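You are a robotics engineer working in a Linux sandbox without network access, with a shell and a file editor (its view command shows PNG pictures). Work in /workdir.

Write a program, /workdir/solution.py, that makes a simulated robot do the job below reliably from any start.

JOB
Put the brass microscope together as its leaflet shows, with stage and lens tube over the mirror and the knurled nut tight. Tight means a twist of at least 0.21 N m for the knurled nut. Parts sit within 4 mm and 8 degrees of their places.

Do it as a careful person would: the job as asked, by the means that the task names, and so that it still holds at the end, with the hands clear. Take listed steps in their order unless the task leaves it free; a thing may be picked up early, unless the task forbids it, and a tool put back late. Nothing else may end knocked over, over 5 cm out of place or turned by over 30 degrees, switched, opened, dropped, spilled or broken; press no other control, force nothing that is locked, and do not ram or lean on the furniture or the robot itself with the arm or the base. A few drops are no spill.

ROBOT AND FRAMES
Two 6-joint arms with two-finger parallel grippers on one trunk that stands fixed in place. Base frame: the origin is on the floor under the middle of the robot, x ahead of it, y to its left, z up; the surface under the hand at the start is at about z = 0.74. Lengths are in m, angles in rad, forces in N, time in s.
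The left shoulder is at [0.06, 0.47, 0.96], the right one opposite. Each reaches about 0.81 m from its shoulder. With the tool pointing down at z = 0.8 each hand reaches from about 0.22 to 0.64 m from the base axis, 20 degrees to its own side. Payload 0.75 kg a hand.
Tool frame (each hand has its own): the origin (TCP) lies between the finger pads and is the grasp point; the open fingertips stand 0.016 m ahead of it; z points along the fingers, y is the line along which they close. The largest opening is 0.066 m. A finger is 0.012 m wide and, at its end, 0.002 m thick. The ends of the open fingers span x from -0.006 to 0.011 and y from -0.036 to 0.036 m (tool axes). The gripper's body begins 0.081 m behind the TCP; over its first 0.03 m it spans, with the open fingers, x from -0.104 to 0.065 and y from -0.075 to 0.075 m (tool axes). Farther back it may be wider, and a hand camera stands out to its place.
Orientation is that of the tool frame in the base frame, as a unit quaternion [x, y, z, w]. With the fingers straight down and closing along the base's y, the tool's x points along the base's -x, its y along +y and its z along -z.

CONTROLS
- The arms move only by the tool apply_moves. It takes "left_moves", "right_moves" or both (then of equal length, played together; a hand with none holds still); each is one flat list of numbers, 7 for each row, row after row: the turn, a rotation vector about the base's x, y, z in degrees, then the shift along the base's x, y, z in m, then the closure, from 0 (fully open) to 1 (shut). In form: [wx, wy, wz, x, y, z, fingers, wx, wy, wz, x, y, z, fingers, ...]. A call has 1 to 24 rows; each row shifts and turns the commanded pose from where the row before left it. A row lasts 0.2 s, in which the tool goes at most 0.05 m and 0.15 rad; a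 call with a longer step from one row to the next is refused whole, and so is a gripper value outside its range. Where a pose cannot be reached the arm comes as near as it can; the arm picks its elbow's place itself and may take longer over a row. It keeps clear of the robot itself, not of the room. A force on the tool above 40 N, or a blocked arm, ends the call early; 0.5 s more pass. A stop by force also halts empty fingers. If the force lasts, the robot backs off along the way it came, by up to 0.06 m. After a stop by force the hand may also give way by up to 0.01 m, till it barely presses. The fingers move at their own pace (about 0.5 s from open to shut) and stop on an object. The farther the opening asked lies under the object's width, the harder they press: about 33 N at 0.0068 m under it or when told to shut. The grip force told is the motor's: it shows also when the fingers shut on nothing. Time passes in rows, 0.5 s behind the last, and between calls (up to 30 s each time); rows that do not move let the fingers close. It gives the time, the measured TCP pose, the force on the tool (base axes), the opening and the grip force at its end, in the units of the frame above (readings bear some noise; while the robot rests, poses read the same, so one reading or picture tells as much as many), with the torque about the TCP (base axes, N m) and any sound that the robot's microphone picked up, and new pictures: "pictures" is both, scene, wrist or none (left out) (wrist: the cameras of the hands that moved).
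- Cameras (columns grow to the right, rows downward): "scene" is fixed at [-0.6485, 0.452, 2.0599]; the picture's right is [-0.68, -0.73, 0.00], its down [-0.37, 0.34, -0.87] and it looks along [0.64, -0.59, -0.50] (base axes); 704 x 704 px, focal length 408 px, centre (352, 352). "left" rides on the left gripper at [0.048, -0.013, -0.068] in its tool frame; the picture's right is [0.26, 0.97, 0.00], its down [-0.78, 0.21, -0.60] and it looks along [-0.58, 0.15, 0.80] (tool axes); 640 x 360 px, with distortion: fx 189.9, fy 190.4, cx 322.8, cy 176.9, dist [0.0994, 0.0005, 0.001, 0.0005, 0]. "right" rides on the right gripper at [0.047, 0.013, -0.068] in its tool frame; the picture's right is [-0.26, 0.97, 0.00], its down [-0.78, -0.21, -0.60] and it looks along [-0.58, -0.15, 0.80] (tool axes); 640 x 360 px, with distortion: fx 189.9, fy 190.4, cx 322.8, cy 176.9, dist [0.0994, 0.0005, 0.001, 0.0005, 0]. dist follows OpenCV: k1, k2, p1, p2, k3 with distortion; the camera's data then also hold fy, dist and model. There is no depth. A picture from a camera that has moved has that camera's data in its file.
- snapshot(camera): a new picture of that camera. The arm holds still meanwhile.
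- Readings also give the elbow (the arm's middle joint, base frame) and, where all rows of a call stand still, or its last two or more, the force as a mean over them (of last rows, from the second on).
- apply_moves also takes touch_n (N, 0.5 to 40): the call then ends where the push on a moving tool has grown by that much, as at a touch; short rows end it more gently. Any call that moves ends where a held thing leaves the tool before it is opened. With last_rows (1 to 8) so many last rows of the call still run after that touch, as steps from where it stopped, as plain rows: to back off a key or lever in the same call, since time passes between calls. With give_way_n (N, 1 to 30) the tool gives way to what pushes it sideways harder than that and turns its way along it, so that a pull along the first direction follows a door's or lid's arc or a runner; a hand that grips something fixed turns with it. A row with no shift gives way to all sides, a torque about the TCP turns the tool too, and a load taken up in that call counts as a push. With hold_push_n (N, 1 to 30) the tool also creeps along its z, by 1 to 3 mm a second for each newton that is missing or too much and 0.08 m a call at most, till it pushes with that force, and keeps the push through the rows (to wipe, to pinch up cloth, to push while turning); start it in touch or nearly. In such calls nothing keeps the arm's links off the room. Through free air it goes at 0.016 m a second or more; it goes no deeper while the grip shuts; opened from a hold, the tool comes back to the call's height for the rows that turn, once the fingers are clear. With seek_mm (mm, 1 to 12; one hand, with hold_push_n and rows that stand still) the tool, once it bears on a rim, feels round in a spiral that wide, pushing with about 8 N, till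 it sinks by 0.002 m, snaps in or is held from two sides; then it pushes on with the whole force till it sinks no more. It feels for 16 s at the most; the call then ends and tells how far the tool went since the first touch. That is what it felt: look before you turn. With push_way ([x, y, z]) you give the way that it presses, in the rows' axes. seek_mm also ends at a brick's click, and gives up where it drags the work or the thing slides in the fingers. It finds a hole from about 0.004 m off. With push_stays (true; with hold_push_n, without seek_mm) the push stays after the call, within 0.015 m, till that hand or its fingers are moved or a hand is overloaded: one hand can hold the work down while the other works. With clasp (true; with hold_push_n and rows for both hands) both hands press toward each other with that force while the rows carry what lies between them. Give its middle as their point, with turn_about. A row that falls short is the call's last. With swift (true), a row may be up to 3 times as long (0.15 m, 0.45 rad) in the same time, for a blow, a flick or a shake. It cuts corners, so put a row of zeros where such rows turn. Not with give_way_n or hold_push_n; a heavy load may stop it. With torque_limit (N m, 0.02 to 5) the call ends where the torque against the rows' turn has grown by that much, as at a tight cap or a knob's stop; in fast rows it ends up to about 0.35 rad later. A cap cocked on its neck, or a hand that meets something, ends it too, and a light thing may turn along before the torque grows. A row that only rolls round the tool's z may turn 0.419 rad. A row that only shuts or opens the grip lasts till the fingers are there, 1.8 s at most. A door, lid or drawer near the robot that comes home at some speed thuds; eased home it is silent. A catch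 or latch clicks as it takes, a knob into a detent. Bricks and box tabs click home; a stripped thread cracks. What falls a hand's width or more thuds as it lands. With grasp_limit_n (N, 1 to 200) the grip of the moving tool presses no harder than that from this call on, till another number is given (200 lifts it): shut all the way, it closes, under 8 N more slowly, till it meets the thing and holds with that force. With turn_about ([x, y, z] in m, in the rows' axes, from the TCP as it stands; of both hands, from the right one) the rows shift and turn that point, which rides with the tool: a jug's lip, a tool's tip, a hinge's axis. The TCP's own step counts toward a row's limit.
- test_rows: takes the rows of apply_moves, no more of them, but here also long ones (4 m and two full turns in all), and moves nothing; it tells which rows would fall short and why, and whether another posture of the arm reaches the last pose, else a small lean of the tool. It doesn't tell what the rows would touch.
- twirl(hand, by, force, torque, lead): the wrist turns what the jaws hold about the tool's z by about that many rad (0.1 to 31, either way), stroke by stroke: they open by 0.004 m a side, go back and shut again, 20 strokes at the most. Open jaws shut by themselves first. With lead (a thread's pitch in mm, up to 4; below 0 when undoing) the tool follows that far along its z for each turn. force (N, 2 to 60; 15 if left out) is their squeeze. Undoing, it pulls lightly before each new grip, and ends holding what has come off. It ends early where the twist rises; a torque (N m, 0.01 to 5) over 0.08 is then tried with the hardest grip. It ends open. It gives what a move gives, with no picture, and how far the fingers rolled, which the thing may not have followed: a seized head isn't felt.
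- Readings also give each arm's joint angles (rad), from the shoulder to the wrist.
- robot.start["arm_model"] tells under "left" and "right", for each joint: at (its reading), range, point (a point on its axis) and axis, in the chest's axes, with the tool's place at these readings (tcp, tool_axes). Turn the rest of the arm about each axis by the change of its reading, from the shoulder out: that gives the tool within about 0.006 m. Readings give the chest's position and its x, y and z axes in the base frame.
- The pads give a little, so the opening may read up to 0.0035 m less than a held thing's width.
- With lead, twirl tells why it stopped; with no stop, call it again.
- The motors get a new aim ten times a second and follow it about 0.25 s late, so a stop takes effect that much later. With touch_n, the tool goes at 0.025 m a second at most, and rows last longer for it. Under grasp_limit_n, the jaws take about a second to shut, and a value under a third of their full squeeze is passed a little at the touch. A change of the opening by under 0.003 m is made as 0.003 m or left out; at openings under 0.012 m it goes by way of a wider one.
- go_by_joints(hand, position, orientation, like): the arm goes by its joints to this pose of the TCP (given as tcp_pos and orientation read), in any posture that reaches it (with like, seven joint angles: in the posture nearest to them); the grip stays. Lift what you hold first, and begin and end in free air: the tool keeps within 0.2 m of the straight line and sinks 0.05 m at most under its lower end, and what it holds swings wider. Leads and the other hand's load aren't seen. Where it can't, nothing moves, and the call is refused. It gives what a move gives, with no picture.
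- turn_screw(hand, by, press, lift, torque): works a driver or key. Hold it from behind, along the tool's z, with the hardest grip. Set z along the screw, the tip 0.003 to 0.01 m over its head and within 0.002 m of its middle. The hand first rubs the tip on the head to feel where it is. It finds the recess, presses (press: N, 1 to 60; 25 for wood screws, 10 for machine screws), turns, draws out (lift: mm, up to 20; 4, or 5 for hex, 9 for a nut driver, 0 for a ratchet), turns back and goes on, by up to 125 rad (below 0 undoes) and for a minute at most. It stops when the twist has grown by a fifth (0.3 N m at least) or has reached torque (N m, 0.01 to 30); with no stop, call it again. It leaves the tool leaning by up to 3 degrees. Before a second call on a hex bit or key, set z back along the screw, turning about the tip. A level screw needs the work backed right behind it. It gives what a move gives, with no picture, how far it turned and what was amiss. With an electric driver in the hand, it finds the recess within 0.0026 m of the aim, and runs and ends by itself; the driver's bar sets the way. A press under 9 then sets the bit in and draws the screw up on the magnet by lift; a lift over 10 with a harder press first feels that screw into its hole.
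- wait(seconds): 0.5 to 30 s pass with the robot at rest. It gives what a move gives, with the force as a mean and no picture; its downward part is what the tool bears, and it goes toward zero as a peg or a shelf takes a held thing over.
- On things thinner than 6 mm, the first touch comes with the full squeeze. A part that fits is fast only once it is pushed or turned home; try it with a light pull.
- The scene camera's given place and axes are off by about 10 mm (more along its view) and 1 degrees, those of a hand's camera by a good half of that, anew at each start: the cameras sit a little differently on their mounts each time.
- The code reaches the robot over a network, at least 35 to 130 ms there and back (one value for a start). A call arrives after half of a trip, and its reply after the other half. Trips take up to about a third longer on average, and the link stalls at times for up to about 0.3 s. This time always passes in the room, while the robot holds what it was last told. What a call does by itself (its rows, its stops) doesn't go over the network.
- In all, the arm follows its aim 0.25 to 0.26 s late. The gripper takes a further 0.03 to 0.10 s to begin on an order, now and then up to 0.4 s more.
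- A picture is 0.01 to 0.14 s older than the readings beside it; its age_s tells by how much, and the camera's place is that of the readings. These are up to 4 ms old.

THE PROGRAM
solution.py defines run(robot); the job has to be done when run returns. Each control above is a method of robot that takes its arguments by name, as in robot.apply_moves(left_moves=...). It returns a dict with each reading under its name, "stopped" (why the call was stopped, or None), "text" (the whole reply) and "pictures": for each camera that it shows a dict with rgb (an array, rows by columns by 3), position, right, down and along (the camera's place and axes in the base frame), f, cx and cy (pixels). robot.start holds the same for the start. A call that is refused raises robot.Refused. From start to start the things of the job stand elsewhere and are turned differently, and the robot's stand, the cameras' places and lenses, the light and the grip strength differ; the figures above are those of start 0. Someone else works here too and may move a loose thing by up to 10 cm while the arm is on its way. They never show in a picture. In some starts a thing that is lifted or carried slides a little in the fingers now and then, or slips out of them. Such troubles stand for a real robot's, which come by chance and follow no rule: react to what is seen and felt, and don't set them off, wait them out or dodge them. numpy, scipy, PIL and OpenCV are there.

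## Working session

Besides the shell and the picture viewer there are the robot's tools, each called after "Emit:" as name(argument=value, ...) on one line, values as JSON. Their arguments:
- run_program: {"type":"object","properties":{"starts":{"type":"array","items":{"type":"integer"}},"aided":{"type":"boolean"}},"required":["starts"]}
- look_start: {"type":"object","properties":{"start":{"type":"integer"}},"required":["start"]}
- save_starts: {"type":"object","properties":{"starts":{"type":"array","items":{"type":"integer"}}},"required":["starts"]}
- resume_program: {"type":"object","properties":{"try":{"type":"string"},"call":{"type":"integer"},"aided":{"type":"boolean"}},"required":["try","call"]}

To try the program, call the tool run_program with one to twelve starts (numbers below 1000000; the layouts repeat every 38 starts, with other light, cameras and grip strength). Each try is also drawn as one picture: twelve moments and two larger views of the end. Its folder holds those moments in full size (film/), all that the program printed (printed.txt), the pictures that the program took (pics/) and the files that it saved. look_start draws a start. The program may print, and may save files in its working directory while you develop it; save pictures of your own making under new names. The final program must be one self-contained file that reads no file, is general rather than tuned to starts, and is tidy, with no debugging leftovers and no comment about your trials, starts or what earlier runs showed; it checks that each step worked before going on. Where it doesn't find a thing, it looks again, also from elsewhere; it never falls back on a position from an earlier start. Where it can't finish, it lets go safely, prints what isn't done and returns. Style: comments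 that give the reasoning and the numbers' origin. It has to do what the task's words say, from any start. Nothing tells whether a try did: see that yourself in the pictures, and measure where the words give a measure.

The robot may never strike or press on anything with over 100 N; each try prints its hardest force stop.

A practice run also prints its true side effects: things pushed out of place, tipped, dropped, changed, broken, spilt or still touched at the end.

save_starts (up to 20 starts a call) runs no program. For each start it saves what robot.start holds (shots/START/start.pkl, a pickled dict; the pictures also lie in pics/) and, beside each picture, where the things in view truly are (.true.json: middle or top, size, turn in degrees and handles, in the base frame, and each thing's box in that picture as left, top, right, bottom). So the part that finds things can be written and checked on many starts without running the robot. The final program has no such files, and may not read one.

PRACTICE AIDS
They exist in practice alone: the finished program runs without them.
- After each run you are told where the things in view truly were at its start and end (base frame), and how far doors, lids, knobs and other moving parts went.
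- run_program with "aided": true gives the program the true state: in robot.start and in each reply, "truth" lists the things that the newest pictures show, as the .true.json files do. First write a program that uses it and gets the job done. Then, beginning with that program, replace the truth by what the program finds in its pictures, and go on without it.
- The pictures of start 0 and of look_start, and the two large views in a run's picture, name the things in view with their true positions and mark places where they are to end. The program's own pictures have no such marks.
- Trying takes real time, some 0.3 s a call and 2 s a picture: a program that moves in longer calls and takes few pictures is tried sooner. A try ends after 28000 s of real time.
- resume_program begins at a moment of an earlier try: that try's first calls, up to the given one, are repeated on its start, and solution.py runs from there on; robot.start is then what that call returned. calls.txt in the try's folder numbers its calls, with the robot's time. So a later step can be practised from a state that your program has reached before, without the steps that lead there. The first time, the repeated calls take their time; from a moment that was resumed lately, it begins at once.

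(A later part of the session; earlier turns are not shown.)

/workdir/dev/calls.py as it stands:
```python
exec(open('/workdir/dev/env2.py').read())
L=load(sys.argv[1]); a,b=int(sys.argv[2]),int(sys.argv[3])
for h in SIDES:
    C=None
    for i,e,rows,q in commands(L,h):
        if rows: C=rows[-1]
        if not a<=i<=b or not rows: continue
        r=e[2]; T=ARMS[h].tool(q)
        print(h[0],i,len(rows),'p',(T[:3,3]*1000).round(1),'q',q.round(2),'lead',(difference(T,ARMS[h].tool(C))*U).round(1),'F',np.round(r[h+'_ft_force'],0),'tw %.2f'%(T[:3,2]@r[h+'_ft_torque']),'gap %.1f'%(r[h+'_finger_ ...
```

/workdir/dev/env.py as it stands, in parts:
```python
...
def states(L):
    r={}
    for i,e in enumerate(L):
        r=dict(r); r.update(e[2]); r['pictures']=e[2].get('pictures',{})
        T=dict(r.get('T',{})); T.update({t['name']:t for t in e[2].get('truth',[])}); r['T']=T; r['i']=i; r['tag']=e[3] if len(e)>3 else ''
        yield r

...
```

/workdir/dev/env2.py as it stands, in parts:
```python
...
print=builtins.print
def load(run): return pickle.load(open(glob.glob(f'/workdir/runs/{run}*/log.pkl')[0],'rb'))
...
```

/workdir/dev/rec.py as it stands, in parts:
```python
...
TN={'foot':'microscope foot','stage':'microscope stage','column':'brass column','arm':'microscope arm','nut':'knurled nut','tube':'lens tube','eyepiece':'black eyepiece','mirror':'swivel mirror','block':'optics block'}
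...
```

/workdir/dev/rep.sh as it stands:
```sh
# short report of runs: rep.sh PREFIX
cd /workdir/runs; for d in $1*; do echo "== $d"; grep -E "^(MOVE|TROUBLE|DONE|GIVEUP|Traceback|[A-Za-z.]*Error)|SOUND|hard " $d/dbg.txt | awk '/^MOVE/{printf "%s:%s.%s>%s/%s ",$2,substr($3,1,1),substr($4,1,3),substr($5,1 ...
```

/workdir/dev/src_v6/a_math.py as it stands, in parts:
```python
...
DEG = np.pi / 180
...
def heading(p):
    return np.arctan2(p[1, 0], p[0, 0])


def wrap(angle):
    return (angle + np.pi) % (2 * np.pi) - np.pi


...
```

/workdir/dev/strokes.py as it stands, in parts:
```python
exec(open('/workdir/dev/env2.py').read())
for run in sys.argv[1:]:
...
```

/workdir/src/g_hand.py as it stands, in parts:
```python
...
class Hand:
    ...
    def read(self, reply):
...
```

Emit:
run_program(starts=[0,1,2,3,4,5,6,8,10,12,13,14], aided=true)

```text
start 0: the program ran to its end; ended at 623 s after 423 calls; force stops 6, the hardest at 54 N; side effects: none; picture: runs/026_start0/film.png
truly, at the start (base frame, m): swivel mirror middle [0.505, -0.017, 0.784], turned -84.0 degrees; microscope stage middle [0.403, 0.297, 0.749], turned -45.0 degrees; brass column middle [0.401, 0.186, 0.757], turned 155.0 degrees; microscope arm middle [0.365, 0.096, 0.752], turned -6.0 degrees; lens tube middle [0.621, 0.058, 0.795], turned -2.0 degrees; black eyepiece middle [0.352, -0.136, 0.756], turned 139.0 degrees; knurled nut middle [0.463, -0.111, 0.747], turned -24.0 degrees; microscope foot middle [0.513, 0.135, 0.814], turned -90.0 degrees; green plug middle [0.319, -0.257, 0.747], turned 0.0 degrees; optics block middle [0.56, -0.026, 0.757], turned -99.0 degrees; red plug middle [0.474, -0.247, 0.747], turned 0.0 degrees; yellow plug middle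 [0.369, -0.302, 0.747], turned 0.0 degrees; blue plug middle [0.424, -0.307, 0.747], turned 0.0 degrees; microscope leaflet middle [0.814, 0.101, 0.873], turned -84.0 degrees
truly, at the end (base frame, m): swivel mirror middle [0.475, 0.192, 0.77], turned -76.0 degrees; microscope stage middle [0.495, 0.197, 0.812], turned -76.0 degrees; brass column middle [0.345, 0.206, 0.752], turned -30.0 degrees; microscope arm middle [0.365, 0.096, 0.752], turned -6.0 degrees; lens tube middle [0.621, 0.058, 0.795], turned -2.0 degrees; black eyepiece middle [0.352, -0.136, 0.756], turned 139.0 degrees; knurled nut middle [0.463, -0.111, 0.747], turned -24.0 degrees; yellow plug middle [0.369, -0.302, 0.747], turned 0.0 degrees; green plug middle [0.319, -0.257, 0.747], turned 0.0 degrees; microscope foot middle [0.492, 0.196, 0.814], turned -76.0 degrees; telegraph set middle [0.622, -0.515, 0.813], turned -90.0 degrees
GIVEUP no hand can bring the column to its place

start 1: the program ran to its end; ended at 1099 s after 822 calls; force stops 0; side effects: none; picture: runs/026_start1/film.png
truly, at the start (base frame, m): swivel mirror middle [0.472, -0.093, 0.784], turned -96.0 degrees; microscope stage middle [0.316, 0.234, 0.749], turned 80.0 degrees; brass column middle [0.279, -0.148, 0.757], turned -2.0 degrees; microscope arm middle [0.509, 0.226, 0.752], turned -90.0 degrees; lens tube middle [0.261, 0.117, 0.795], turned 111.0 degrees; black eyepiece middle [0.312, -0.224, 0.756], turned -130.0 degrees; knurled nut middle [0.334, -0.007, 0.747], turned 139.0 degrees; microscope foot middle [0.463, 0.085, 0.814], turned -90.0 degrees; red plug middle [0.424, -0.297, 0.747], turned 0.0 degrees; optics block middle [0.524, -0.113, 0.757], turned -111.0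 degrees; green plug middle [0.269, -0.307, 0.747], turned 0.0 degrees; blue plug middle [0.374, -0.357, 0.747], turned 0.0 degrees; yellow plug middle [0.319, -0.352, 0.747], turned 0.0 degrees
truly, at the end (base frame, m): swivel mirror middle [0.365, 0.091, 0.77], turned -76.0 degrees; microscope stage middle [0.384, 0.097, 0.813], turned -74.0 degrees; brass column middle [0.422, 0.108, 0.839], turned -4.0 degrees; microscope arm middle [0.392, 0.099, 0.868], turned -74.0 degrees; lens tube middle [0.364, 0.091, 0.879], turned 113.0 degrees; black eyepiece middle [0.365, 0.091, 0.931], turned -55.0 degrees; knurled nut middle [0.422, 0.108, 0.881], turned 98.0 degrees; yellow plug middle [0.319, -0.352, 0.747], turned 0.0 degrees; blue plug middle [0.374, -0.357, 0.747], turned 0.0 degrees; green plug middle [0.269, -0.307, 0.747], turned 0.0 degrees; red plug middle [0.424, -0.297, 0.747], turned 0.0 degrees; telegraph set middle [0.572, -0.565, 0.813], turned -90.0 degrees
DONE 822

start 2: the program ran to its end; ended at 1005 s after 750 calls; force stops 0; side effects: none; picture: runs/026_start2/film.png
truly, at the start (base frame, m): swivel mirror middle [0.43, -0.136, 0.784], turned -57.0 degrees; microscope stage middle [0.355, 0.299, 0.749], turned 134.0 degrees; brass column middle [0.398, 0.198, 0.757], turned -122.0 degrees; microscope arm middle [0.476, 0.268, 0.752], turned -146.0 degrees; lens tube middle [0.323, -0.162, 0.795], turned 64.0 degrees; black eyepiece middle [0.498, -0.006, 0.756], turned -49.0 degrees; knurled nut middle [0.26, 0.086, 0.747], turned -38.0 degrees; optics block middle [0.483, -0.119, 0.757], turned -72.0 degrees; microscope foot middle [0.413, 0.085, 0.814], turned -90.0 degrees; red plug middle [0.374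, -0.297, 0.747], turned 0.0 degrees; green plug middle [0.219, -0.307, 0.747], turned 0.0 degrees; blue plug middle [0.324, -0.357, 0.747], turned 0.0 degrees; yellow plug middle [0.269, -0.352, 0.747], turned 0.0 degrees; microscope leaflet middle [0.711, 0.052, 0.873], turned -97.0 degrees
truly, at the end (base frame, m): swivel mirror middle [0.346, 0.071, 0.77], turned -89.0 degrees; microscope stage middle [0.366, 0.071, 0.813], turned -90.0 degrees; brass column middle [0.405, 0.071, 0.839], turned -111.0 degrees; microscope arm middle [0.374, 0.071, 0.868], turned -90.0 degrees; lens tube middle [0.346, 0.071, 0.879], turned 124.0 degrees; black eyepiece middle [0.346, 0.071, 0.931], turned -37.0 degrees; knurled nut middle [0.406, 0.071, 0.881], turned -42.0 degrees; yellow plug middle [0.269, -0.352, 0.747], turned 0.0 degrees; blue plug middle [0.324, -0.357, 0.747], turned 0.0 degrees; green plug middle [0.219, -0.307, 0.747], turned 0.0 degrees; red plug middle [0.374, -0.297, 0.747], turned 0.0 degrees; telegraph set middle [0.522, -0.565, 0.813], turned -90.0 degrees
DONE 750

start 3: the program ran to its end; ended at 568 s after 333 calls; force stops 0; side effects: none; picture: runs/026_start3/film.png
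truly, at the start (base frame, m): swivel mirror middle [0.358, -0.083, 0.784], turned -56.0 degrees; microscope stage middle [0.436, 0.293, 0.749], turned 122.0 degrees; brass column middle [0.291, 0.135, 0.757], turned 97.0 degrees; microscope arm middle [0.553, 0.169, 0.752], turned 162.0 degrees; lens tube middle [0.279, -0.079, 0.795], turned -109.0 degrees; black eyepiece middle [0.282, 0.034, 0.756], turned -7.0 degrees; microscope foot middle [0.413, 0.135, 0.814], turned -90.0 degrees; optics block middle [0.411, -0.065, 0.757], turned -71.0 degrees; red plug middle [0.374, -0.247, 0.747], turned 0.0 degrees; green plug middle [0.219, -0.257, 0.747], turned 0.0 degrees; blue plug middle [0.324, -0.307, 0.747], turned 0.0 degrees; yellow plug middle [0.269, -0.302, 0.747], turned 0.0 degrees; microscope leaflet middle [0.726, 0.034, 0.873], turned -97.0 degrees
truly, at the end (base frame, m): swivel mirror middle [0.395, 0.135, 0.77], turned -90.0 degrees; microscope stage middle [0.416, 0.135, 0.813], turned -90.0 degrees; brass column middle [0.456, 0.135, 0.839], turned 113.0 degrees; microscope arm middle [0.423, 0.135, 0.867], turned -90.0 degrees; lens tube middle [0.279, -0.079, 0.795], turned -109.0 degrees; black eyepiece middle [0.282, 0.034, 0.756], turned -7.0 degrees; knurled nut middle [0.511, 0.075, 0.747], turned -1.0 degrees; yellow plug middle [0.269, -0.302, 0.747], turned 0.0 degrees; blue plug middle [0.324, -0.307, 0.747], turned 0.0 degrees; green plug middle [0.219, -0.257, 0.747], turned 0.0 degrees; telegraph set middle [0.522, -0.515, 0.813], turned -90.0 degrees; red plug middle [0.374, -0.247, 0.747], turned 0.0 degrees; microscope foot middle [0.413, 0.135, 0.814], turned -90.0 degrees
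GIVEUP no hand can bring the nut to its place

start 4: the program ran to its end; ended at 1212 s after 892 calls; force stops 0; side effects: none; picture: runs/026_start4/film.png
truly, at the start (base frame, m): swivel mirror middle [0.343, -0.178, 0.784], turned -77.0 degrees; microscope stage middle [0.456, 0.131, 0.749], turned 24.0 degrees; brass column middle [0.684, -0.216, 0.757], turned -25.0 degrees; microscope arm middle [0.367, -0.075, 0.752], turned 123.0 degrees; lens tube middle [0.524, -0.187, 0.795], turned -65.0 degrees; black eyepiece middle [0.397, -0.259, 0.756], turned 153.0 degrees; knurled nut middle [0.333, 0.14, 0.747], turned -53.0 degrees; optics block middle [0.399, -0.18, 0.757], turned -92.0 degrees; red plug middle [0.474, -0.397, 0.747], turned 0.0 degrees; green plug middle [0.319, -0.407, 0.747], turned 0.0 degrees; blue plug middle [0.424, -0.457, 0.747], turned 0.0 degrees; yellow plug middle [0.369, -0.452, 0.747], turned 0.0 degrees; microscope foot middle [0.512, -0.015, 0.814], turned -90.0 degrees
truly, at the end (base frame, m): swivel mirror middle [0.36, -0.054, 0.77], turned -90.0 degrees; microscope stage middle [0.38, -0.053, 0.813], turned -90.0 degrees; brass column middle [0.419, -0.053, 0.839], turned 70.0 degrees; microscope arm middle [0.388, -0.054, 0.868], turned -90.0 degrees; lens tube middle [0.36, -0.054, 0.879], turned -35.0 degrees; black eyepiece middle [0.36, -0.054, 0.931], turned -172.0 degrees; knurled nut middle [0.42, -0.053, 0.881], turned -148.0 degrees; green plug middle [0.319, -0.407, 0.747], turned 0.0 degrees; yellow plug middle [0.369, -0.452, 0.747], turned 0.0 degrees; blue plug middle [0.424, -0.457, 0.747], turned 0.0 degrees; red plug middle [0.474, -0.397, 0.747], turned 0.0 degrees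; optics block middle [0.399, -0.181, 0.757], turned -92.0 degrees
DONE 892

start 5: the program ran to its end; ended at 1252 s after 875 calls; force stops 0; side effects: none; picture: runs/026_start5/film.png
truly, at the start (base frame, m): swivel mirror middle [0.427, -0.241, 0.784], turned -71.0 degrees; microscope stage middle [0.341, 0.166, 0.749], turned 147.0 degrees; brass column middle [0.446, -0.162, 0.757], turned -60.0 degrees; microscope arm middle [0.502, 0.151, 0.752], turned 174.0 degrees; lens tube middle [0.343, 0.037, 0.795], turned -149.0 degrees; knurled nut middle [0.335, -0.356, 0.747], turned -118.0 degrees; microscope foot middle [0.462, -0.015, 0.814], turned -90.0 degrees; red plug middle [0.424, -0.397, 0.747], turned 0.0 degrees; blue plug middle [0.374, -0.457, 0.747], turned 0.0 degrees; yellow plug middle [0.319, -0.452, 0.747], turned 0.0 degrees; green plug middle [0.269, -0.407, 0.747], turned 0.0 degrees; optics block middle [0.483, -0.237, 0.757], turned -86.0 degrees; microscope leaflet middle [0.764, 0.035, 0.873], turned -87.0 degrees
truly, at the end (base frame, m): swivel mirror middle [0.353, -0.071, 0.77], turned -88.0 degrees; microscope stage middle [0.373, -0.067, 0.813], turned -79.0 degrees; brass column middle [0.412, -0.06, 0.839], turned -57.0 degrees; microscope arm middle [0.381, -0.066, 0.868], turned -79.0 degrees; lens tube middle [0.353, -0.071, 0.879], turned -155.0 degrees; black eyepiece middle [0.353, -0.071, 0.931], turned 179.0 degrees; knurled nut middle [0.412, -0.06, 0.881], turned 114.0 degrees; green plug middle [0.269, -0.407, 0.747], turned 0.0 degrees; yellow plug middle [0.319, -0.452, 0.747], turned 0.0 degrees; blue plug middle [0.374, -0.457, 0.747], turned 0.0 degrees; red plug middle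 [0.424, -0.397, 0.747], turned 0.0 degrees; optics block middle [0.482, -0.237, 0.757], turned -86.0 degrees; telegraph set middle [0.572, -0.665, 0.813], turned -90.0 degrees
DONE 875

start 6: the program ran to its end; ended at 1224 s after 868 calls; force stops 0; side effects: none; picture: runs/026_start6/film.png
truly, at the start (base frame, m): swivel mirror middle [0.469, -0.118, 0.784], turned -78.0 degrees; microscope stage middle [0.336, 0.283, 0.749], turned -130.0 degrees; brass column middle [0.58, 0.101, 0.757], turned -20.0 degrees; microscope arm middle [0.537, 0.223, 0.752], turned -44.0 degrees; lens tube middle [0.352, 0.129, 0.795], turned -62.0 degrees; black eyepiece middle [0.456, 0.178, 0.756], turned 142.0 degrees; knurled nut middle [0.273, 0.132, 0.747], turned -52.0 degrees; optics block middle [0.525, -0.121, 0.757], turned -93.0 degrees; red plug middle [0.424, -0.297, 0.747], turned 0.0 degrees; green plug middle [0.269, -0.307, 0.747], turned 0.0 degrees; microscope foot middle [0.463, 0.085, 0.814], turned -90.0 degrees; yellow plug middle [0.319, -0.352, 0.747], turned 0.0 degrees; blue plug middle [0.374, -0.357, 0.747], turned 0.0 degrees
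truly, at the end (base frame, m): swivel mirror middle [0.343, 0.024, 0.77], turned -69.0 degrees; microscope stage middle [0.362, 0.032, 0.813], turned -68.0 degrees; brass column middle [0.399, 0.047, 0.839], turned -42.0 degrees; microscope arm middle [0.37, 0.035, 0.868], turned -68.0 degrees; lens tube middle [0.344, 0.024, 0.879], turned -64.0 degrees; black eyepiece middle [0.344, 0.024, 0.931], turned 117.0 degrees; knurled nut middle [0.399, 0.047, 0.881], turned -113.0 degrees; yellow plug middle [0.319, -0.352, 0.747], turned 0.0 degrees; blue plug middle [0.374, -0.357, 0.747], turned 0.0 degrees; green plug middle [0.269, -0.307, 0.747], turned 0.0 degrees; red plug middle [0.424, -0.297, 0.747], turned 0.0 degrees; telegraph set middle [0.572, -0.565, 0.813], turned -90.0 degrees
DONE 868

start 8: the program ran to its end; ended at 565 s after 413 calls; force stops 0; side effects: none; picture: runs/026_start8/film.png
truly, at the start (base frame, m): swivel mirror middle [0.406, -0.019, 0.784], turned -76.0 degrees; microscope stage middle [0.305, 0.162, 0.749], turned 135.0 degrees; brass column middle [0.267, -0.207, 0.757], turned -62.0 degrees; microscope arm middle [0.59, 0.257, 0.752], turned 62.0 degrees; lens tube middle [0.591, -0.116, 0.795], turned 8.0 degrees; black eyepiece middle [0.619, -0.025, 0.756], turned -117.0 degrees; knurled nut middle [0.39, -0.13, 0.747], turned -95.0 degrees; microscope foot middle [0.463, 0.085, 0.814], turned -90.0 degrees; optics block middle [0.462, -0.019, 0.757], turned -91.0 degrees; red plug middle [0.424, -0.297, 0.747], turned 0.0 degrees; green plug middle [0.269, -0.307, 0.747], turned 0.0 degrees; yellow plug middle [0.319, -0.352, 0.747], turned 0.0 degrees; blue plug middle [0.374, -0.357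, 0.747], turned 0.0 degrees; microscope leaflet middle [0.776, 0.067, 0.873], turned -95.0 degrees
truly, at the end (base frame, m): swivel mirror middle [0.423, 0.141, 0.77], turned -91.0 degrees; microscope stage middle [0.444, 0.141, 0.812], turned -90.0 degrees; brass column middle [0.302, -0.033, 0.752], turned 60.0 degrees; microscope arm middle [0.59, 0.257, 0.752], turned 62.0 degrees; lens tube middle [0.591, -0.116, 0.795], turned 8.0 degrees; black eyepiece middle [0.619, -0.025, 0.756], turned -117.0 degrees; knurled nut middle [0.39, -0.13, 0.747], turned -95.0 degrees; optics block middle [0.462, -0.019, 0.757], turned -91.0 degrees; microscope foot middle [0.441, 0.141, 0.814], turned -90.0 degrees; green plug middle [0.269, -0.307, 0.747], turned 0.0 degrees; yellow plug middle [0.319, -0.352, 0.747], turned 0.0 degrees; red plug middle [0.424, -0.297, 0.747], turned 0.0 degrees; blue plug middle [0.374, -0.357, 0.747], turned 0.0 degrees; telegraph set middle [0.572, -0.565, 0.813], turned -90.0 degrees
GIVEUP no hand can bring the column to its place

start 10: the program ran to its end; ended at 1342 s after 990 calls; force stops 0; side effects: none; picture: runs/026_start10/film.png
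truly, at the start (base frame, m): swivel mirror middle [0.484, -0.122, 0.784], turned -78.0 degrees; microscope stage middle [0.42, 0.207, 0.749], turned -1.0 degrees; brass column middle [0.448, 0.022, 0.757], turned -86.0 degrees; microscope arm middle [0.549, 0.187, 0.752], turned 15.0 degrees; lens tube middle [0.641, -0.237, 0.795], turned -117.0 degrees; black eyepiece middle [0.367, 0.116, 0.756], turned -119.0 degrees; knurled nut middle [0.45, -0.054, 0.747], turned 171.0 degrees; green plug middle [0.369, -0.357, 0.747], turned 0.0 degrees; optics block middle [0.54, -0.125, 0.757], turned -93.0 degrees; yellow plug middle [0.419, -0.402, 0.747], turned 0.0 degrees; red plug middle [0.524, -0.347, 0.747], turned 0.0 degrees; blue plug middle [0.474, -0.407, 0.747], turned 0.0 degrees; microscope foot middle [0.563, 0.035, 0.814], turned -90.0 degrees
truly, at the end (base frame, m): swivel mirror middle [0.468, 0.181, 0.77], turned -78.0 degrees; microscope stage middle [0.488, 0.184, 0.813], turned -81.0 degrees; brass column middle [0.527, 0.19, 0.839], turned -60.0 degrees; microscope arm middle [0.496, 0.185, 0.868], turned -81.0 degrees; lens tube middle [0.468, 0.181, 0.879], turned -62.0 degrees; black eyepiece middle [0.468, 0.181, 0.931], turned -110.0 degrees; knurled nut middle [0.527, 0.19, 0.881], turned 162.0 degrees; green plug middle [0.369, -0.357, 0.747], turned 0.0 degrees; yellow plug middle [0.419, -0.402, 0.747], turned 0.0 degrees; blue plug middle [0.474, -0.407, 0.747], turned 0.0 degrees; red plug middle [0.524, -0.347, 0.747], turned 0.0 degrees; microscope foot middle [0.485, 0.184, 0.814], turned -81.0 degrees
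DONE 990

start 12: the program ran to its end; ended at 1186 s after 927 calls; force stops 0; side effects: none; picture: runs/026_start12/film.png
truly, at the start (base frame, m): swivel mirror middle [0.459, -0.01, 0.784], turned -65.0 degrees; microscope stage middle [0.309, 0.345, 0.749], turned 22.0 degrees; brass column middle [0.606, 0.198, 0.757], turned -100.0 degrees; microscope arm middle [0.555, 0.292, 0.752], turned 60.0 degrees; lens tube middle [0.362, 0.1, 0.795], turned 8.0 degrees; black eyepiece middle [0.428, 0.093, 0.756], turned -135.0 degrees; knurled nut middle [0.334, -0.091, 0.747], turned 69.0 degrees; microscope foot middle [0.463, 0.185, 0.814], turned -90.0 degrees; red plug middle [0.424, -0.197, 0.747], turned 0.0 degrees; optics block middle [0.514, 0.0, 0.757], turned -80.0 degrees; green plug middle [0.269, -0.207, 0.747], turned 0.0 degrees; yellow plug middle [0.319, -0.252, 0.747], turned 0.0 degrees; blue plug middle [0.374, -0.257, 0.747], turned 0.0 degrees; microscope leaflet middle [0.792, 0.123, 0.873], turned -89.0 degrees
truly, at the end (base frame, m): swivel mirror middle [0.447, 0.19, 0.77], turned -84.0 degrees; microscope stage middle [0.467, 0.188, 0.813], turned -95.0 degrees; brass column middle [0.507, 0.185, 0.839], turned -101.0 degrees; microscope arm middle [0.475, 0.188, 0.868], turned -96.0 degrees; lens tube middle [0.448, 0.19, 0.879], turned 17.0 degrees; black eyepiece middle [0.448, 0.19, 0.931], turned -133.0 degrees; knurled nut middle [0.507, 0.185, 0.881], turned 52.0 degrees; yellow plug middle [0.319, -0.252, 0.747], turned 0.0 degrees; blue plug middle [0.374, -0.257, 0.747], turned 0.0 degrees; green plug middle [0.269, -0.207, 0.747], turned 0.0 degrees; telegraph set middle [0.572, -0.465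, 0.813], turned -90.0 degrees; red plug middle [0.424, -0.197, 0.747], turned 0.0 degrees; microscope foot middle [0.465, 0.189, 0.814], turned -95.0 degrees
DONE 927

start 13: the program ran to its end; ended at 1111 s after 835 calls; force stops 0; side effects: none; picture: runs/026_start13/film.png
truly, at the start (base frame, m): swivel mirror middle [0.344, -0.17, 0.784], turned -67.0 degrees; microscope stage middle [0.316, 0.138, 0.749], turned 88.0 degrees; brass column middle [0.359, -0.072, 0.757], turned 80.0 degrees; microscope arm middle [0.593, 0.017, 0.752], turned -109.0 degrees; lens tube middle [0.6, -0.103, 0.795], turned 121.0 degrees; black eyepiece middle [0.305, -0.248, 0.756], turned 153.0 degrees; knurled nut middle [0.295, 0.01, 0.747], turned -128.0 degrees; optics block middle [0.399, -0.161, 0.757], turned -82.0 degrees; red plug middle [0.424, -0.397, 0.747], turned 0.0 degrees; green plug middle [0.269, -0.407, 0.747], turned 0.0 degrees; microscope foot middle [0.462, -0.015, 0.814], turned -90.0 degrees; yellow plug middle [0.319, -0.452, 0.747], turned 0.0 degrees; blue plug middle [0.374, -0.457, 0.747], turned 0.0 degrees
truly, at the end (base frame, m): swivel mirror middle [0.382, 0.041, 0.77], turned -61.0 degrees; microscope stage middle [0.4, 0.051, 0.813], turned -60.0 degrees; brass column middle [0.434, 0.071, 0.839], turned 69.0 degrees; microscope arm middle [0.407, 0.055, 0.868], turned -60.0 degrees; lens tube middle [0.383, 0.041, 0.879], turned 157.0 degrees; black eyepiece middle [0.383, 0.041, 0.931], turned 94.0 degrees; knurled nut middle [0.434, 0.071, 0.881], turned -166.0 degrees; green plug middle [0.269, -0.407, 0.747], turned 0.0 degrees; yellow plug middle [0.319, -0.452, 0.747], turned 0.0 degrees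; blue plug middle [0.374, -0.457, 0.747], turned 0.0 degrees; red plug middle [0.424, -0.397, 0.747], turned 0.0 degrees; optics block middle [0.399, -0.161, 0.757], turned -82.0 degrees; telegraph set middle [0.572, -0.665, 0.813], turned -90.0 degrees
DONE 835

start 14: the program ran to its end; ended at 1069 s after 762 calls; force stops 0; side effects: none; picture: runs/026_start14/film.png
truly, at the start (base frame, m): swivel mirror middle [0.423, -0.065, 0.784], turned -78.0 degrees; microscope stage middle [0.471, 0.23, 0.749], turned 166.0 degrees; brass column middle [0.361, 0.256, 0.757], turned -79.0 degrees; microscope arm middle [0.613, 0.305, 0.752], turned -153.0 degrees; lens tube middle [0.578, -0.078, 0.795], turned -69.0 degrees; black eyepiece middle [0.332, -0.157, 0.756], turned 2.0 degrees; knurled nut middle [0.524, -0.206, 0.747], turned -166.0 degrees; microscope foot middle [0.513, 0.085, 0.814], turned -90.0 degrees; optics block middle [0.479, -0.068, 0.757], turned -93.0 degrees; green plug middle [0.319, -0.307, 0.747], turned 0.0 degrees; red plug middle [0.474, -0.297, 0.747], turned 0.0 degrees; yellow plug middle [0.369, -0.352, 0.747], turned 0.0 degrees; blue plug middle [0.424, -0.357, 0.747], turned 0.0 degrees
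truly, at the end (base frame, m): swivel mirror middle [0.339, 0.049, 0.77], turned -90.0 degrees; microscope stage middle [0.36, 0.05, 0.813], turned -90.0 degrees; brass column middle [0.399, 0.049, 0.839], turned -111.0 degrees; microscope arm middle [0.368, 0.049, 0.868], turned -90.0 degrees; lens tube middle [0.339, 0.049, 0.879], turned -41.0 degrees; black eyepiece middle [0.34, 0.049, 0.931], turned -44.0 degrees; knurled nut middle [0.399, 0.049, 0.881], turned -134.0 degrees; yellow plug middle [0.369, -0.352, 0.747], turned 0.0 degrees; green plug middle [0.319, -0.307, 0.747], turned 0.0 degrees; blue plug middle [0.424, -0.357, 0.747], turned 0.0 degrees; red plug middle [0.474, -0.297, 0.747], turned 0.0 degrees; telegraph set middle [0.622, -0.565, 0.813], turned -90.0 degrees
DONE 762
```

```bash
cd /workdir; sh dev/rep.sh 026
```

```text
== 026_start0
44:l.foo>t/15 80:r.mir>b/30 112:l.mir>s/25 171:l.sta>s/0 233:l.col>s/0 
  TROUBLE 235 the column isn't where it was [column [0.337, 0.182, 0.757] 161 t0]
249:l.col>t/41 291:l.col>s/50 
  TROUBLE 311 the left hand was stopped: stopped in row 1 (left hand): the force on the tool passed its limit at 54 N (the readings are from after the stop); the commanded pose is now the measured one
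317:l.col>s/50 
  TROUBLE 331 the left hand was stopped: stopped in row 1 (left hand): the force on the tool passed its limit at 40 N (the readings are from after the stop); the commanded pose is now the measured one
337:l.col>s/50 
  TROUBLE 353 the left hand was stopped: stopped in row 1 (left hand): the force on the tool passed its limit at 41 N (the readings are from after the stop); the commanded pose is now the measured one
359:l.col>s/90 
  TROUBLE 374 the left hand was stopped: stopped in row 1 (left hand): the force on the tool passed its limit at 40 N (the readings are from after the stop); the commanded pose is now the measured one
380:l.col>s/90 
  TROUBLE 396 the left hand was stopped: stopped in row 1 (left hand): the force on the tool passed its limit at 44 N (the readings are from after the stop); the commanded pose is now the measured one
402:l.col>s/50 
  TROUBLE 417 the left hand was stopped: stopped in row 1 (left hand): the force on the tool passed its limit at 42 N (the readings are from after the stop); the commanded pose is now the measured one

  GIVEUP no hand can bring the column to its place ['column', 'arm', 'nut', 'tube', 'eyepiece'] False
== 026_start1
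42:l.foo>t/15 89:l.foo>t/0 118:r.mir>s/25 184:l.sta>s/5 257:l.col>s/25 312:l.arm>s/5 365:l.nut>s/10 709:l.tub>s/0 765:r.eye>s/30 
  DONE 822 cpu 49.233124777
== 026_start10
42:l.arm>t/5 76:l.sta>t/10 112:l.foo>t/50 151:l.foo>t/15 186:r.mir>b/0 219:l.mir>s/50 275:l.sta>s/15 328:l.col>s/15 385:l.arm>s/0 425:l.nut>s/25 861:r.tub>t/20 894:l.tub>s/5 941:l.eye>s/0 
  DONE 990 cpu 62.577649734
== 026_start12
43:r.mir>b/25 68:l.mir>s/20 116:l.sta>s/5 181:l.col>s/20 235:l.arm>s/0 297:l.nut>s/25 767:l.tub>s/0 821:l.eye>s/0 
  TROUBLE 897 the eyepiece slipped out of the fingers [eyepiece [0.449, 0.191, 0.931] -149 t0]

  DONE 927 cpu 59.250870763
== 026_start13
43:l.arm>t/30 79:l.foo>t/40 117:l.foo>t/5 150:r.mir>s/15 208:l.sta>s/5 310:l.col>s/20 359:l.arm>s/20 409:l.nut>s/0 740:r.tub>s/30 782:r.eye>s/25 
  DONE 835 cpu 49.128064397
== 026_start14
43:l.foo>t/30 96:r.mir>s/15 159:l.sta>s/0 220:l.col>s/0 272:l.arm>s/15 319:r.nut>s/20 666:r.tub>s/30 713:r.eye>s/20 
  DONE 762 cpu 45.120388274
== 026_start2
42:l.foo>t/5 81:r.mir>s/15 141:l.sta>s/5 201:l.col>s/0 255:l.arm>s/0 297:l.nut>s/5 637:r.tub>s/25 693:r.eye>s/25 
  DONE 750 cpu 48.686977678
== 026_start3
48:r.mir>b/5 
  TROUBLE 50 the mirror isn't where it was [mirror [0.358, -0.083, 0.784] -56 t0]
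64:r.mir>b/5 103:l.mir>s/20 156:l.sta>s/0 
  TROUBLE 158 the stage isn't where it was [stage [0.379, 0.269, 0.749] 122 t0]
172:l.sta>s/5 221:l.col>s/0 282:l.arm>s/15 
  GIVEUP no hand can bring the nut to its place ['nut', 'tube', 'eyepiece'] False
== 026_start4
43:r.arm>t/0 76:r.foo>t/45 119:r.mir>s/15 179:l.sta>s/30 271:r.col>s/30 321:r.arm>s/0 373:l.nut>s/25 794:r.tub>s/0 845:r.eye>s/0 
  DONE 892 cpu 51.443007891
== 026_start5
94:r.foo>t/30 133:r.mir>s/15 187:l.sta>t/0 223:l.sta>s/20 301:r.col>s/0 357:l.arm>t/10 394:r.arm>s/25 446:r.nut>s/5 769:r.tub>s/10 818:r.eye>s/25 
  DONE 875 cpu 63.88586661400001
== 026_start6
42:l.foo>t/20 84:l.foo>t/5 116:r.mir>s/15 158:l.sta>s/5 234:l.col>s/25 
  TROUBLE 236 the column isn't where it was [column [0.499, 0.152, 0.757] -21 t0]
250:l.col>s/5 295:l.arm>s/5 346:l.nut>s/0 691:l.tub>s/5 
  TROUBLE 709 the tube slipped out of the fingers [tube [0.351, 0.128, 0.795] -57 t0]
728:l.tub>s/5 777:l.eye>s/5 
  TROUBLE 795 the eyepiece slipped out of the fingers [eyepiece [0.455, 0.179, 0.757] 140 t0]
814:l.eye>s/5 
  DONE 868 cpu 69.767838706
== 026_start8
42:l.foo>t/15 78:l.mir>s/20 140:l.sta>s/0 
  TROUBLE 250 the stage didn't go in
258:l.sta>s/0 302:l.col>s/45 
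  TROUBLE 329 the fingers didn't get round the column [column [0.267, -0.207, 0.757] -62 t0]
353:r.col>t/41 403:l.col>s/50 
  TROUBLE 406 the left arm didn't reach a pose on its way
406:l.col>s/90 
  TROUBLE 406 a move was refused (it found no way there; nothing moved)
406:l.col>s/90 
  TROUBLE 406 a move was refused (it found no way there; nothing moved)
406:l.col>s/90 
  TROUBLE 406 a move was refused (it found no way there; nothing moved)
406:r.col>t/50 
  TROUBLE 406 a move was refused (it found no way there; nothing moved)
406:r.col>t/50 
  TROUBLE 406 a move was refused (it found no way there; nothing moved)
406:l.col>s/90 
  TROUBLE 406 a move was refused (it found no way there; nothing moved)
406:r.col>t/50 
  TROUBLE 406 a move was refused (it found no way there; nothing moved)

  GIVEUP no hand can bring the column to its place ['column', 'arm', 'nut', 'tube', 'eyepiece'] False
```

```bash
cd /workdir && export OMP_NUM_THREADS=1 OPENBLAS_NUM_THREADS=1; cat > dev/track.py <<'E'
# track.py run name [name..]: true yaw/centre changes and the believed heading
exec(open('/workdir/dev/env2.py').read())
run=sys.argv[1]; L=load(run); S={s[0]:s for s in pickle.load(open(glob.glob(f'/workdir/runs/{run}*/states.pkl')[0],'rb'))}
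T={}; last=None
for i,e in enumerate(L):
    T.update({t['name']:t for t in e[2].get('truth',[])})
    if i not in S: continue
    cur=[]; txt=''
    for n in sys.argv[2:]:
        t=T.get(TN[n]); p=S[i][3].get(n)
        if t is None or p is None: continue
        cur+= [t['yaw'],heading(p)/DEG+90,*np.multiply(t['centre'],500)]
        txt+=f" | {n} {t['centre']} yaw {t['yaw']:.0f} t{t['tilt']} bel {wrap(heading(p)+np.pi/2)/DEG:.1f}{'*' if n in S[i][5] else ''}"
    if last is None or len(last)!=len(cur) or np.abs(np.subtract(cur,last)).max()>1.9: print(i,e[3],S[i][1][0],txt); last=cur
E
python3 dev/track.py 026_start5 mirror foot | tail -32; grep -A1 -h INSPECT runs/026_start5/dbg.txt;  python3 dev/track.py 026_start12 mirror foot | tail -22; grep -A1 -h INSPECT runs/026_start12/dbg.txt
```

```text
1 survey l  | foot [0.462, -0.015, 0.814] yaw -90 t0 bel -89.6*
46 survey l  | mirror [0.427, -0.241, 0.784] yaw -71 t0 bel -70.4 | foot [0.462, -0.015, 0.814] yaw -90 t0 bel -89.8*
110 foot r  | mirror [0.427, -0.241, 0.784] yaw -71 t0 bel -70.0 | foot [0.462, -0.015, 0.814] yaw -90 t0 bel -90.3*
113 foot r  | mirror [0.427, -0.241, 0.784] yaw -71 t0 bel -70.0 | foot [0.437, -0.029, 0.814] yaw -87 t0 bel -86.9*
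116 foot r  | mirror [0.427, -0.241, 0.784] yaw -71 t0 bel -70.0 | foot [0.411, -0.042, 0.814] yaw -83 t0 bel -82.9*
119 foot r  | mirror [0.427, -0.241, 0.784] yaw -71 t0 bel -70.0 | foot [0.388, -0.053, 0.814] yaw -79 t0 bel -78.8*
122 foot r  | mirror [0.427, -0.241, 0.784] yaw -71 t0 bel -70.0 | foot [0.366, -0.064, 0.814] yaw -75 t0 bel -75.2*
152 mirror r  | mirror [0.426, -0.242, 0.829] yaw -71 t0 bel -68.7* | foot [0.366, -0.064, 0.814] yaw -75 t0 bel -75.2*
154 mirror r  | mirror [0.348, -0.069, 0.807] yaw -77 t0 bel -75.1* | foot [0.366, -0.064, 0.814] yaw -75 t0 bel -75.1*
157 mirror r  | mirror [0.349, -0.067, 0.792] yaw -77 t1 bel -74.8* | foot [0.366, -0.064, 0.814] yaw -75 t0 bel -75.1*
162 mirror r  | mirror [0.353, -0.064, 0.783] yaw -77 t2 bel -75.2* | foot [0.366, -0.064, 0.814] yaw -75 t0 bel -75.1*
171 mirror r  | mirror [0.349, -0.069, 0.778] yaw -77 t0 bel -75.0* | foot [0.366, -0.064, 0.814] yaw -75 t0 bel -75.1*
186 mirror r  | mirror [0.349, -0.069, 0.77] yaw -77 t0 bel -76.3* | foot [0.366, -0.064, 0.814] yaw -75 t0 bel -75.2*
300 stage l  | mirror [0.349, -0.068, 0.77] yaw -84 t0 bel -76.2 | foot [0.366, -0.064, 0.814] yaw -75 t0 bel -75.1*
633 tighten r  | mirror [0.352, -0.07, 0.77] yaw -87 t0 bel -80.7 | foot [0.369, -0.067, 0.814] yaw -78 t0 bel -78.0*
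INSPECT 875 mir [-0.26 -1.07 -2.7   1.49  0.15  1.21]
 sta [-0.04  0.18  0.45  0.41 -0.24  0.24]
1 survey l  | foot [0.463, 0.185, 0.814] yaw -90 t0 bel -90.3*
5 survey l  | foot [0.463, 0.185, 0.814] yaw -90 t0 bel -88.8*
38 survey r  | foot [0.463, 0.185, 0.814] yaw -90 t0 bel -90.1*
42 survey r  | mirror [0.459, -0.01, 0.784] yaw -65 t0 bel -65.6* | foot [0.463, 0.185, 0.814] yaw -90 t0 bel -90.2*
67 mirror r  | mirror [0.459, -0.006, 0.784] yaw -93 t0 bel -94.2* | foot [0.463, 0.185, 0.814] yaw -90 t0 bel -90.2
86 mirror l  | mirror [0.46, -0.007, 0.831] yaw -93 t0 bel -95.3* | foot [0.463, 0.185, 0.814] yaw -90 t0 bel -90.1*
88 mirror l  | mirror [0.445, 0.188, 0.812] yaw -88 t1 bel -90.9* | foot [0.463, 0.185, 0.814] yaw -90 t0 bel -90.1*
93 mirror l  | mirror [0.447, 0.185, 0.791] yaw -87 t1 bel -90.2* | foot [0.463, 0.185, 0.814] yaw -90 t0 bel -90.1*
101 mirror l  | mirror [0.446, 0.185, 0.779] yaw -88 t2 bel -90.1* | foot [0.463, 0.185, 0.814] yaw -90 t0 bel -90.1*
106 mirror l  | mirror [0.446, 0.185, 0.77] yaw -88 t2 bel -90.2* | foot [0.463, 0.185, 0.814] yaw -90 t0 bel -90.1*
115 mirror l  | mirror [0.445, 0.185, 0.77] yaw -86 t0 bel -87.1* | foot [0.463, 0.185, 0.814] yaw -90 t0 bel -90.1*
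416 tighten l  | mirror [0.445, 0.186, 0.77] yaw -85 t0 bel -86.6 | foot [0.463, 0.186, 0.814] yaw -89 t0 bel -89.9*
601 tighten l  | mirror [0.445, 0.186, 0.77] yaw -85 t0 bel -86.8 | foot [0.463, 0.186, 0.814] yaw -89 t0 bel -90.1*
664 tighten l  | mirror [0.448, 0.191, 0.77] yaw -90 t0 bel -90.9 | foot [0.466, 0.19, 0.814] yaw -94 t0 bel -94.1*
909 recover l  | mirror [0.447, 0.19, 0.77] yaw -84 t0 bel -91.4 | foot [0.465, 0.189, 0.814] yaw -95 t0 bel -94.6*
INSPECT 927 mir [-0.06 -2.6   3.45  1.79  0.34  1.07]
 sta [-0.09  0.32 -0.67  0.85  0.76  0.31]
```

```bash
cd /workdir && export OMP_NUM_THREADS=1 OPENBLAS_NUM_THREADS=1; sed -n '/^MOVE 223/,/^MOVE 301/p' runs/026_start5/dbg.txt | cut -c1-150; python3 dev/calls.py 026_start5 284 300 | cut -c1-150; python3 - <<'E'
exec(open('/workdir/dev/env2.py').read())
L=load('026_start5')
for i in range(186,320):
    t={t['name']:t for t in L[i][2].get('truth',[])}
    if L[i][2].get('pictures'): print(i,[(n,t[TN[n]]['yaw'],t[TN[n]]['tilt'],t[TN[n]]['centre']) for n in ('mirror','stage') if TN[n] in t])
E
```

```text
MOVE 223 left stage seat lean 20 [  -0.07    0.04  104.93   91.2  -202.11   63.68]
   at entry 264 [-0.79 -0.9  88.61]
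      265 0 [-1.64  2.46 84.1 ] [0. 0. 0.] [-0.07 -1.71  0.34 -1.09 -1.71 -0.71]
      266 0 [-0.41 -0.51 73.88] [0. 0. 0.] [-0.32 -1.95  0.21 -0.9  -2.76  4.99]
      267 0 [-0.54  0.83 67.88] [0. 0. 0.] [-0.11 -1.72  0.36 -1.61 -2.02  0.79]
      268 0 [-0.24 -0.   63.47] [0. 0. 0.] [-0.04 -1.71  0.46 -1.7  -2.31 -0.81]
      269 0 [ 0.02 -0.09 60.38] [0. 0. 0.] [ 0.13 -1.59  0.49 -1.67 -2.47 -2.11]
      270 0 [ 0.29 -0.37 55.98] [0. 0. 0.] [-0.03 -1.58  0.67 -1.34 -2.68 -0.81]
      271 0 [ 0.1   0.33 53.27] [0. 0. 0.] [-0.19 -1.61  0.82 -1.44 -2.19 -2.51]
      272 0 [ 0.3  -0.12 46.5 ] [0. 0. 0.] [-0.15 -1.55  0.53 -1.22 -2.33  1.59]
      273 0 [ 0.14  0.22 43.36] [0. 0. 0.] [ 0.25 -1.57  0.31 -1.34 -2.26 -2.11]
      274 0 [-0.13 -0.23 41.86] [0. 0. 0.] [ 0.45 -1.46  0.48 -1.45 -2.66 -3.71]
      275 0 [-0.17 -0.13 40.26] [0. 0. 0.] [ 0.71 -1.36  0.5  -1.6  -2.91 -3.61]
      276 0 [-0.1  -0.11 37.66] [0. 0. 0.] [ 0.59 -1.42  0.64 -1.68 -2.93 -2.61]
      277 0 [-0.06 -0.15 36.95] [0. 0. 0.] [ 0.5  -1.54  0.65 -1.72 -2.99 -4.51]
      278 1 [-0.03 -0.23 34.15] [0. 0. 0.] [ 0.47 -1.6   0.79 -1.76 -3.15 -3.41]
      279 0 [-0.09 -0.13 32.57] [0. 0. 0.] [ 0.28 -1.78  0.44 -1.86 -3.15 -3.61]
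      280 0 [ 0.17 -0.01 28.42] [0. 0. 0.] [ 0.17 -1.71  0.09 -1.71 -3.06 -1.01]
      281 0 [ 0.12 -0.09 24.92] [0. 0. 0.] [ 0.28 -1.43  0.12 -1.6  -3.2  -1.71]
      282 0 [ 0.04 -0.07 22.11] [0. 0. 0.] [ 0.29 -1.28  0.12 -1.57 -3.28 -2.41]
      283 0 [ 0.11 -0.16 19.72] [0. 0. 0.] [ 0.49 -1.44  0.27 -1.58 -3.45 -2.91]
      284 0 [-0.04 -0.19 18.23] [0. 0. 0.] [ 0.43 -1.53  0.41 -1.66 -3.57 -3.71]
      285 0 [-0.06 -0.02 16.32] [0. 0. 0.] [ 0.3  -1.71  0.54 -1.78 -3.46 -3.31]
      286 0 [ 0.06 -0.12 14.03] [0. 0. 0.] [ 0.25 -1.82  0.65 -1.76 -3.51 -2.91]
      287 0 [ 0.    0.03 10.05] [0. 0. 0.] [ 0.37 -1.71  0.7  -1.84 -3.52 -1.21]
      288 0 [-0.1  -0.    8.57] [0. 0. 0.] [ 0.52 -1.59  0.73 -1.95 -3.63 -3.71]
      289 0 [0.08 0.06 6.26] [0. 0. 0.] [ 0.63 -1.5   0.86 -1.89 -3.61 -2.91]
      290 0 [0.12 0.01 4.18] [0. 0. 0.] [ 0.52 -1.62  0.42 -1.85 -3.53 -3.11]
      291 0 [ 0.17 -0.32  1.71] [0. 0. 0.] [ 0.42 -1.46  0.43 -1.6  -3.79 -2.71]
      292 0 [-0.14  0.01  0.68] [0. 0. 0.] [ 0.37 -1.49  0.33 -1.81 -3.72 -4.21]
      293 0 [-0.11  0.01  0.68] [0. 0. 0.] [ 0.3  -1.48  0.25 -1.87 -3.71 -5.21]
  rests [ 0.02  1.73  0.27 -0.11 -0.6   1.18] [stage [0.369, -0.063, 0.812] -75 t2]
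MOVE 301 right column seat lean 0 [ -0.16  -0.    14.04 -39.11 109.58  81.79]
l 284 1 p [409.2 -50.1 845.9] q [ 0.93  0.89  0.92  0.18  1.01 -0.42] lead [ 0.3 -1.7  0.5 -1.8 -3.5 -3.3] F [-1.  3.  1.] tw 0.02 gap 25.7   
l 285 1 p [409.1 -50.  843.6] q [ 0.93  0.89  0.93  0.18  1.01 -0.42] lead [ 0.3 -1.8  0.6 -1.8 -3.5 -2.9] F [-1.  1.  0.] tw 0.02 gap 25.7   
l 286 1 p [409.2 -50.  839.6] q [ 0.93  0.89  0.94  0.18  0.99 -0.42] lead [ 0.4 -1.7  0.7 -1.8 -3.5 -1.2] F [ 3. -4. -0.] tw 0.00 gap 25.7   
l 287 1 p [409.3 -49.9 838.1] q [ 0.93  0.89  0.94  0.18  0.98 -0.42] lead [ 0.5 -1.6  0.7 -1.9 -3.6 -3.7] F [ 1. -1.  1.] tw 0.07 gap 25.7   
l 288 1 p [409.2 -50.  835.8] q [ 0.93  0.89  0.95  0.18  0.98 -0.42] lead [ 0.6 -1.5  0.9 -1.9 -3.6 -2.9] F [-3.  4.  0.] tw 0.05 gap 25.7   
l 289 1 p [409.2 -50.1 833.7] q [ 0.93  0.9   0.94  0.17  0.98 -0.41] lead [ 0.5 -1.6  0.4 -1.8 -3.5 -3.1] F [-1.  2.  1.] tw 0.09 gap 25.7   
l 290 1 p [409.  -49.8 831.2] q [ 0.93  0.9   0.95  0.17  0.97 -0.41] lead [ 0.4 -1.5  0.4 -1.6 -3.8 -2.7] F [-3.  4.  1.] tw 0.02 gap 25.7   
l 291 1 p [409.4 -50.  830.2] q [ 0.93  0.9   0.94  0.17  0.97 -0.42] lead [ 0.4 -1.5  0.3 -1.8 -3.7 -4.2] F [-2.  3.  2.] tw 0.05 gap 25.7   
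l 292 1 p [409.4 -50.  830.2] q [ 0.93  0.9   0.94  0.17  0.97 -0.42] lead [ 0.3 -1.5  0.3 -1.9 -3.7 -5.2] F [-3.  3.  4.] tw -0.00 gap 25.7   
l 293 2 p [409.2 -49.8 830.4] q [ 0.93  0.9   0.94  0.17  0.97 -0.42] lead [ 0.2 -1.6  0.3 -1.7 -3.9  2.6] F [-2.  2. -4.] tw 0.07 gap 25.7   
l 294 2 p [408.9 -49.5 830.2] q [ 0.93  0.9   0.94  0.17  0.98 -0.42] lead [ 0.1 -1.7  0.3 -1.4 -4.2  2.8] F [ 4. -5.  0.] tw 0.07 gap 43.5   
l 295 5 p [407.  -48.3 835.7] q [ 0.93  0.9   0.93  0.17  1.   -0.41] lead [-1.6 -3.1  0.2  2.3 -7.9 18.7] F [ 0.  0. -4.] tw 0.04 gap 43.5   
l 296 2 p [408.6 -50.  843.6] q [ 0.94  0.89  0.93  0.17  1.   -0.41] lead [-1.3 -2.7  0.2  1.8 -6.9 17.4] F [-1.  1. -3.] tw -0.07 gap 43.5   
l 297 2 p [408.1 -49.4 848.2] q [ 0.93  0.88  0.93  0.17  1.02 -0.41] lead [-1.3 -2.7  0.3  2.2 -7.1 18.9] F [ 1. -1. -4.] tw -0.05 gap 43.5   
l 298 3 p [408.  -49.2 859.4] q [ 0.93  0.87  0.91  0.17  1.05 -0.41] lead [-1.5 -2.6  0.5  2.3 -7.3 19.4] F [ 1.  1. -4.] tw 0.03 gap 43.5   
l 299 4 p [408.9 -50.7 875.5] q [ 0.93  0.86  0.87  0.16  1.09 -0.41] lead [-1.6 -2.4  0.8  1.4 -5.9 18.8] F [-0.  0. -3.] tw 0.05 gap 43.5   
l 300 1 p [408.9 -50.8 876. ] q [ 0.93  0.86  0.87  0.16  1.09 -0.41] lead [-1.6 -2.4  0.8  1.4 -5.8 18.3] F [-0.  2. -2.] tw 0.03 gap 43.5 P  
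186 [('mirror', -77.0, 0, [0.349, -0.069, 0.77]), ('stage', 147.0, 0, [0.341, 0.166, 0.749])]
189 [('mirror', -77.0, 0, [0.349, -0.069, 0.77]), ('stage', 147.0, 0, [0.341, 0.166, 0.749])]
195 [('mirror', -77.0, 0, [0.349, -0.069, 0.77]), ('stage', 147.0, 0, [0.341, 0.166, 0.749])]
200 [('mirror', -77.0, 0, [0.349, -0.069, 0.77]), ('stage', 147.0, 0, [0.341, 0.166, 0.749])]
206 [('mirror', -77.0, 0, [0.349, -0.069, 0.77]), ('stage', 147.0, 0, [0.341, 0.167, 0.793])]
208 [('mirror', -77.0, 0, [0.349, -0.069, 0.77]), ('stage', 179.0, 1, [0.314, 0.189, 0.788])]
222 [('mirror', -77.0, 0, [0.349, -0.069, 0.77]), ('stage', 180.0, 0, [0.317, 0.188, 0.749])]
225 [('mirror', -77.0, 0, [0.349, -0.069, 0.77]), ('stage', 180.0, 0, [0.317, 0.188, 0.749])]
230 [('mirror', -77.0, 0, [0.349, -0.069, 0.77]), ('stage', 180.0, 0, [0.317, 0.188, 0.749])]
237 [('mirror', -77.0, 0, [0.349, -0.069, 0.77]), ('stage', -180.0, 0, [0.321, 0.187, 0.749])]
243 [('mirror', -77.0, 0, [0.349, -0.069, 0.77]), ('stage', -180.0, 0, [0.32, 0.187, 0.794])]
246 [('mirror', -77.0, 0, [0.349, -0.069, 0.77]), ('stage', -75.0, 1, [0.371, -0.059, 0.921])]
254 [('mirror', -77.0, 0, [0.349, -0.069, 0.77]), ('stage', -75.0, 1, [0.368, -0.062, 0.902])]
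300 [('mirror', -84.0, 0, [0.349, -0.068, 0.77]), ('stage', -75.0, 2, [0.369, -0.063, 0.812])]
303 [('mirror', -84.0, 0, [0.349, -0.068, 0.77]), ('stage', -75.0, 2, [0.369, -0.063, 0.812])]
309 [('mirror', -84.0, 0, [0.349, -0.068, 0.77]), ('stage', -75.0, 2, [0.369, -0.063, 0.812])]
315 [('mirror', -84.0, 0, [0.349, -0.068, 0.77]), ('stage', -75.0, 2, [0.369, -0.063, 0.812])]
```

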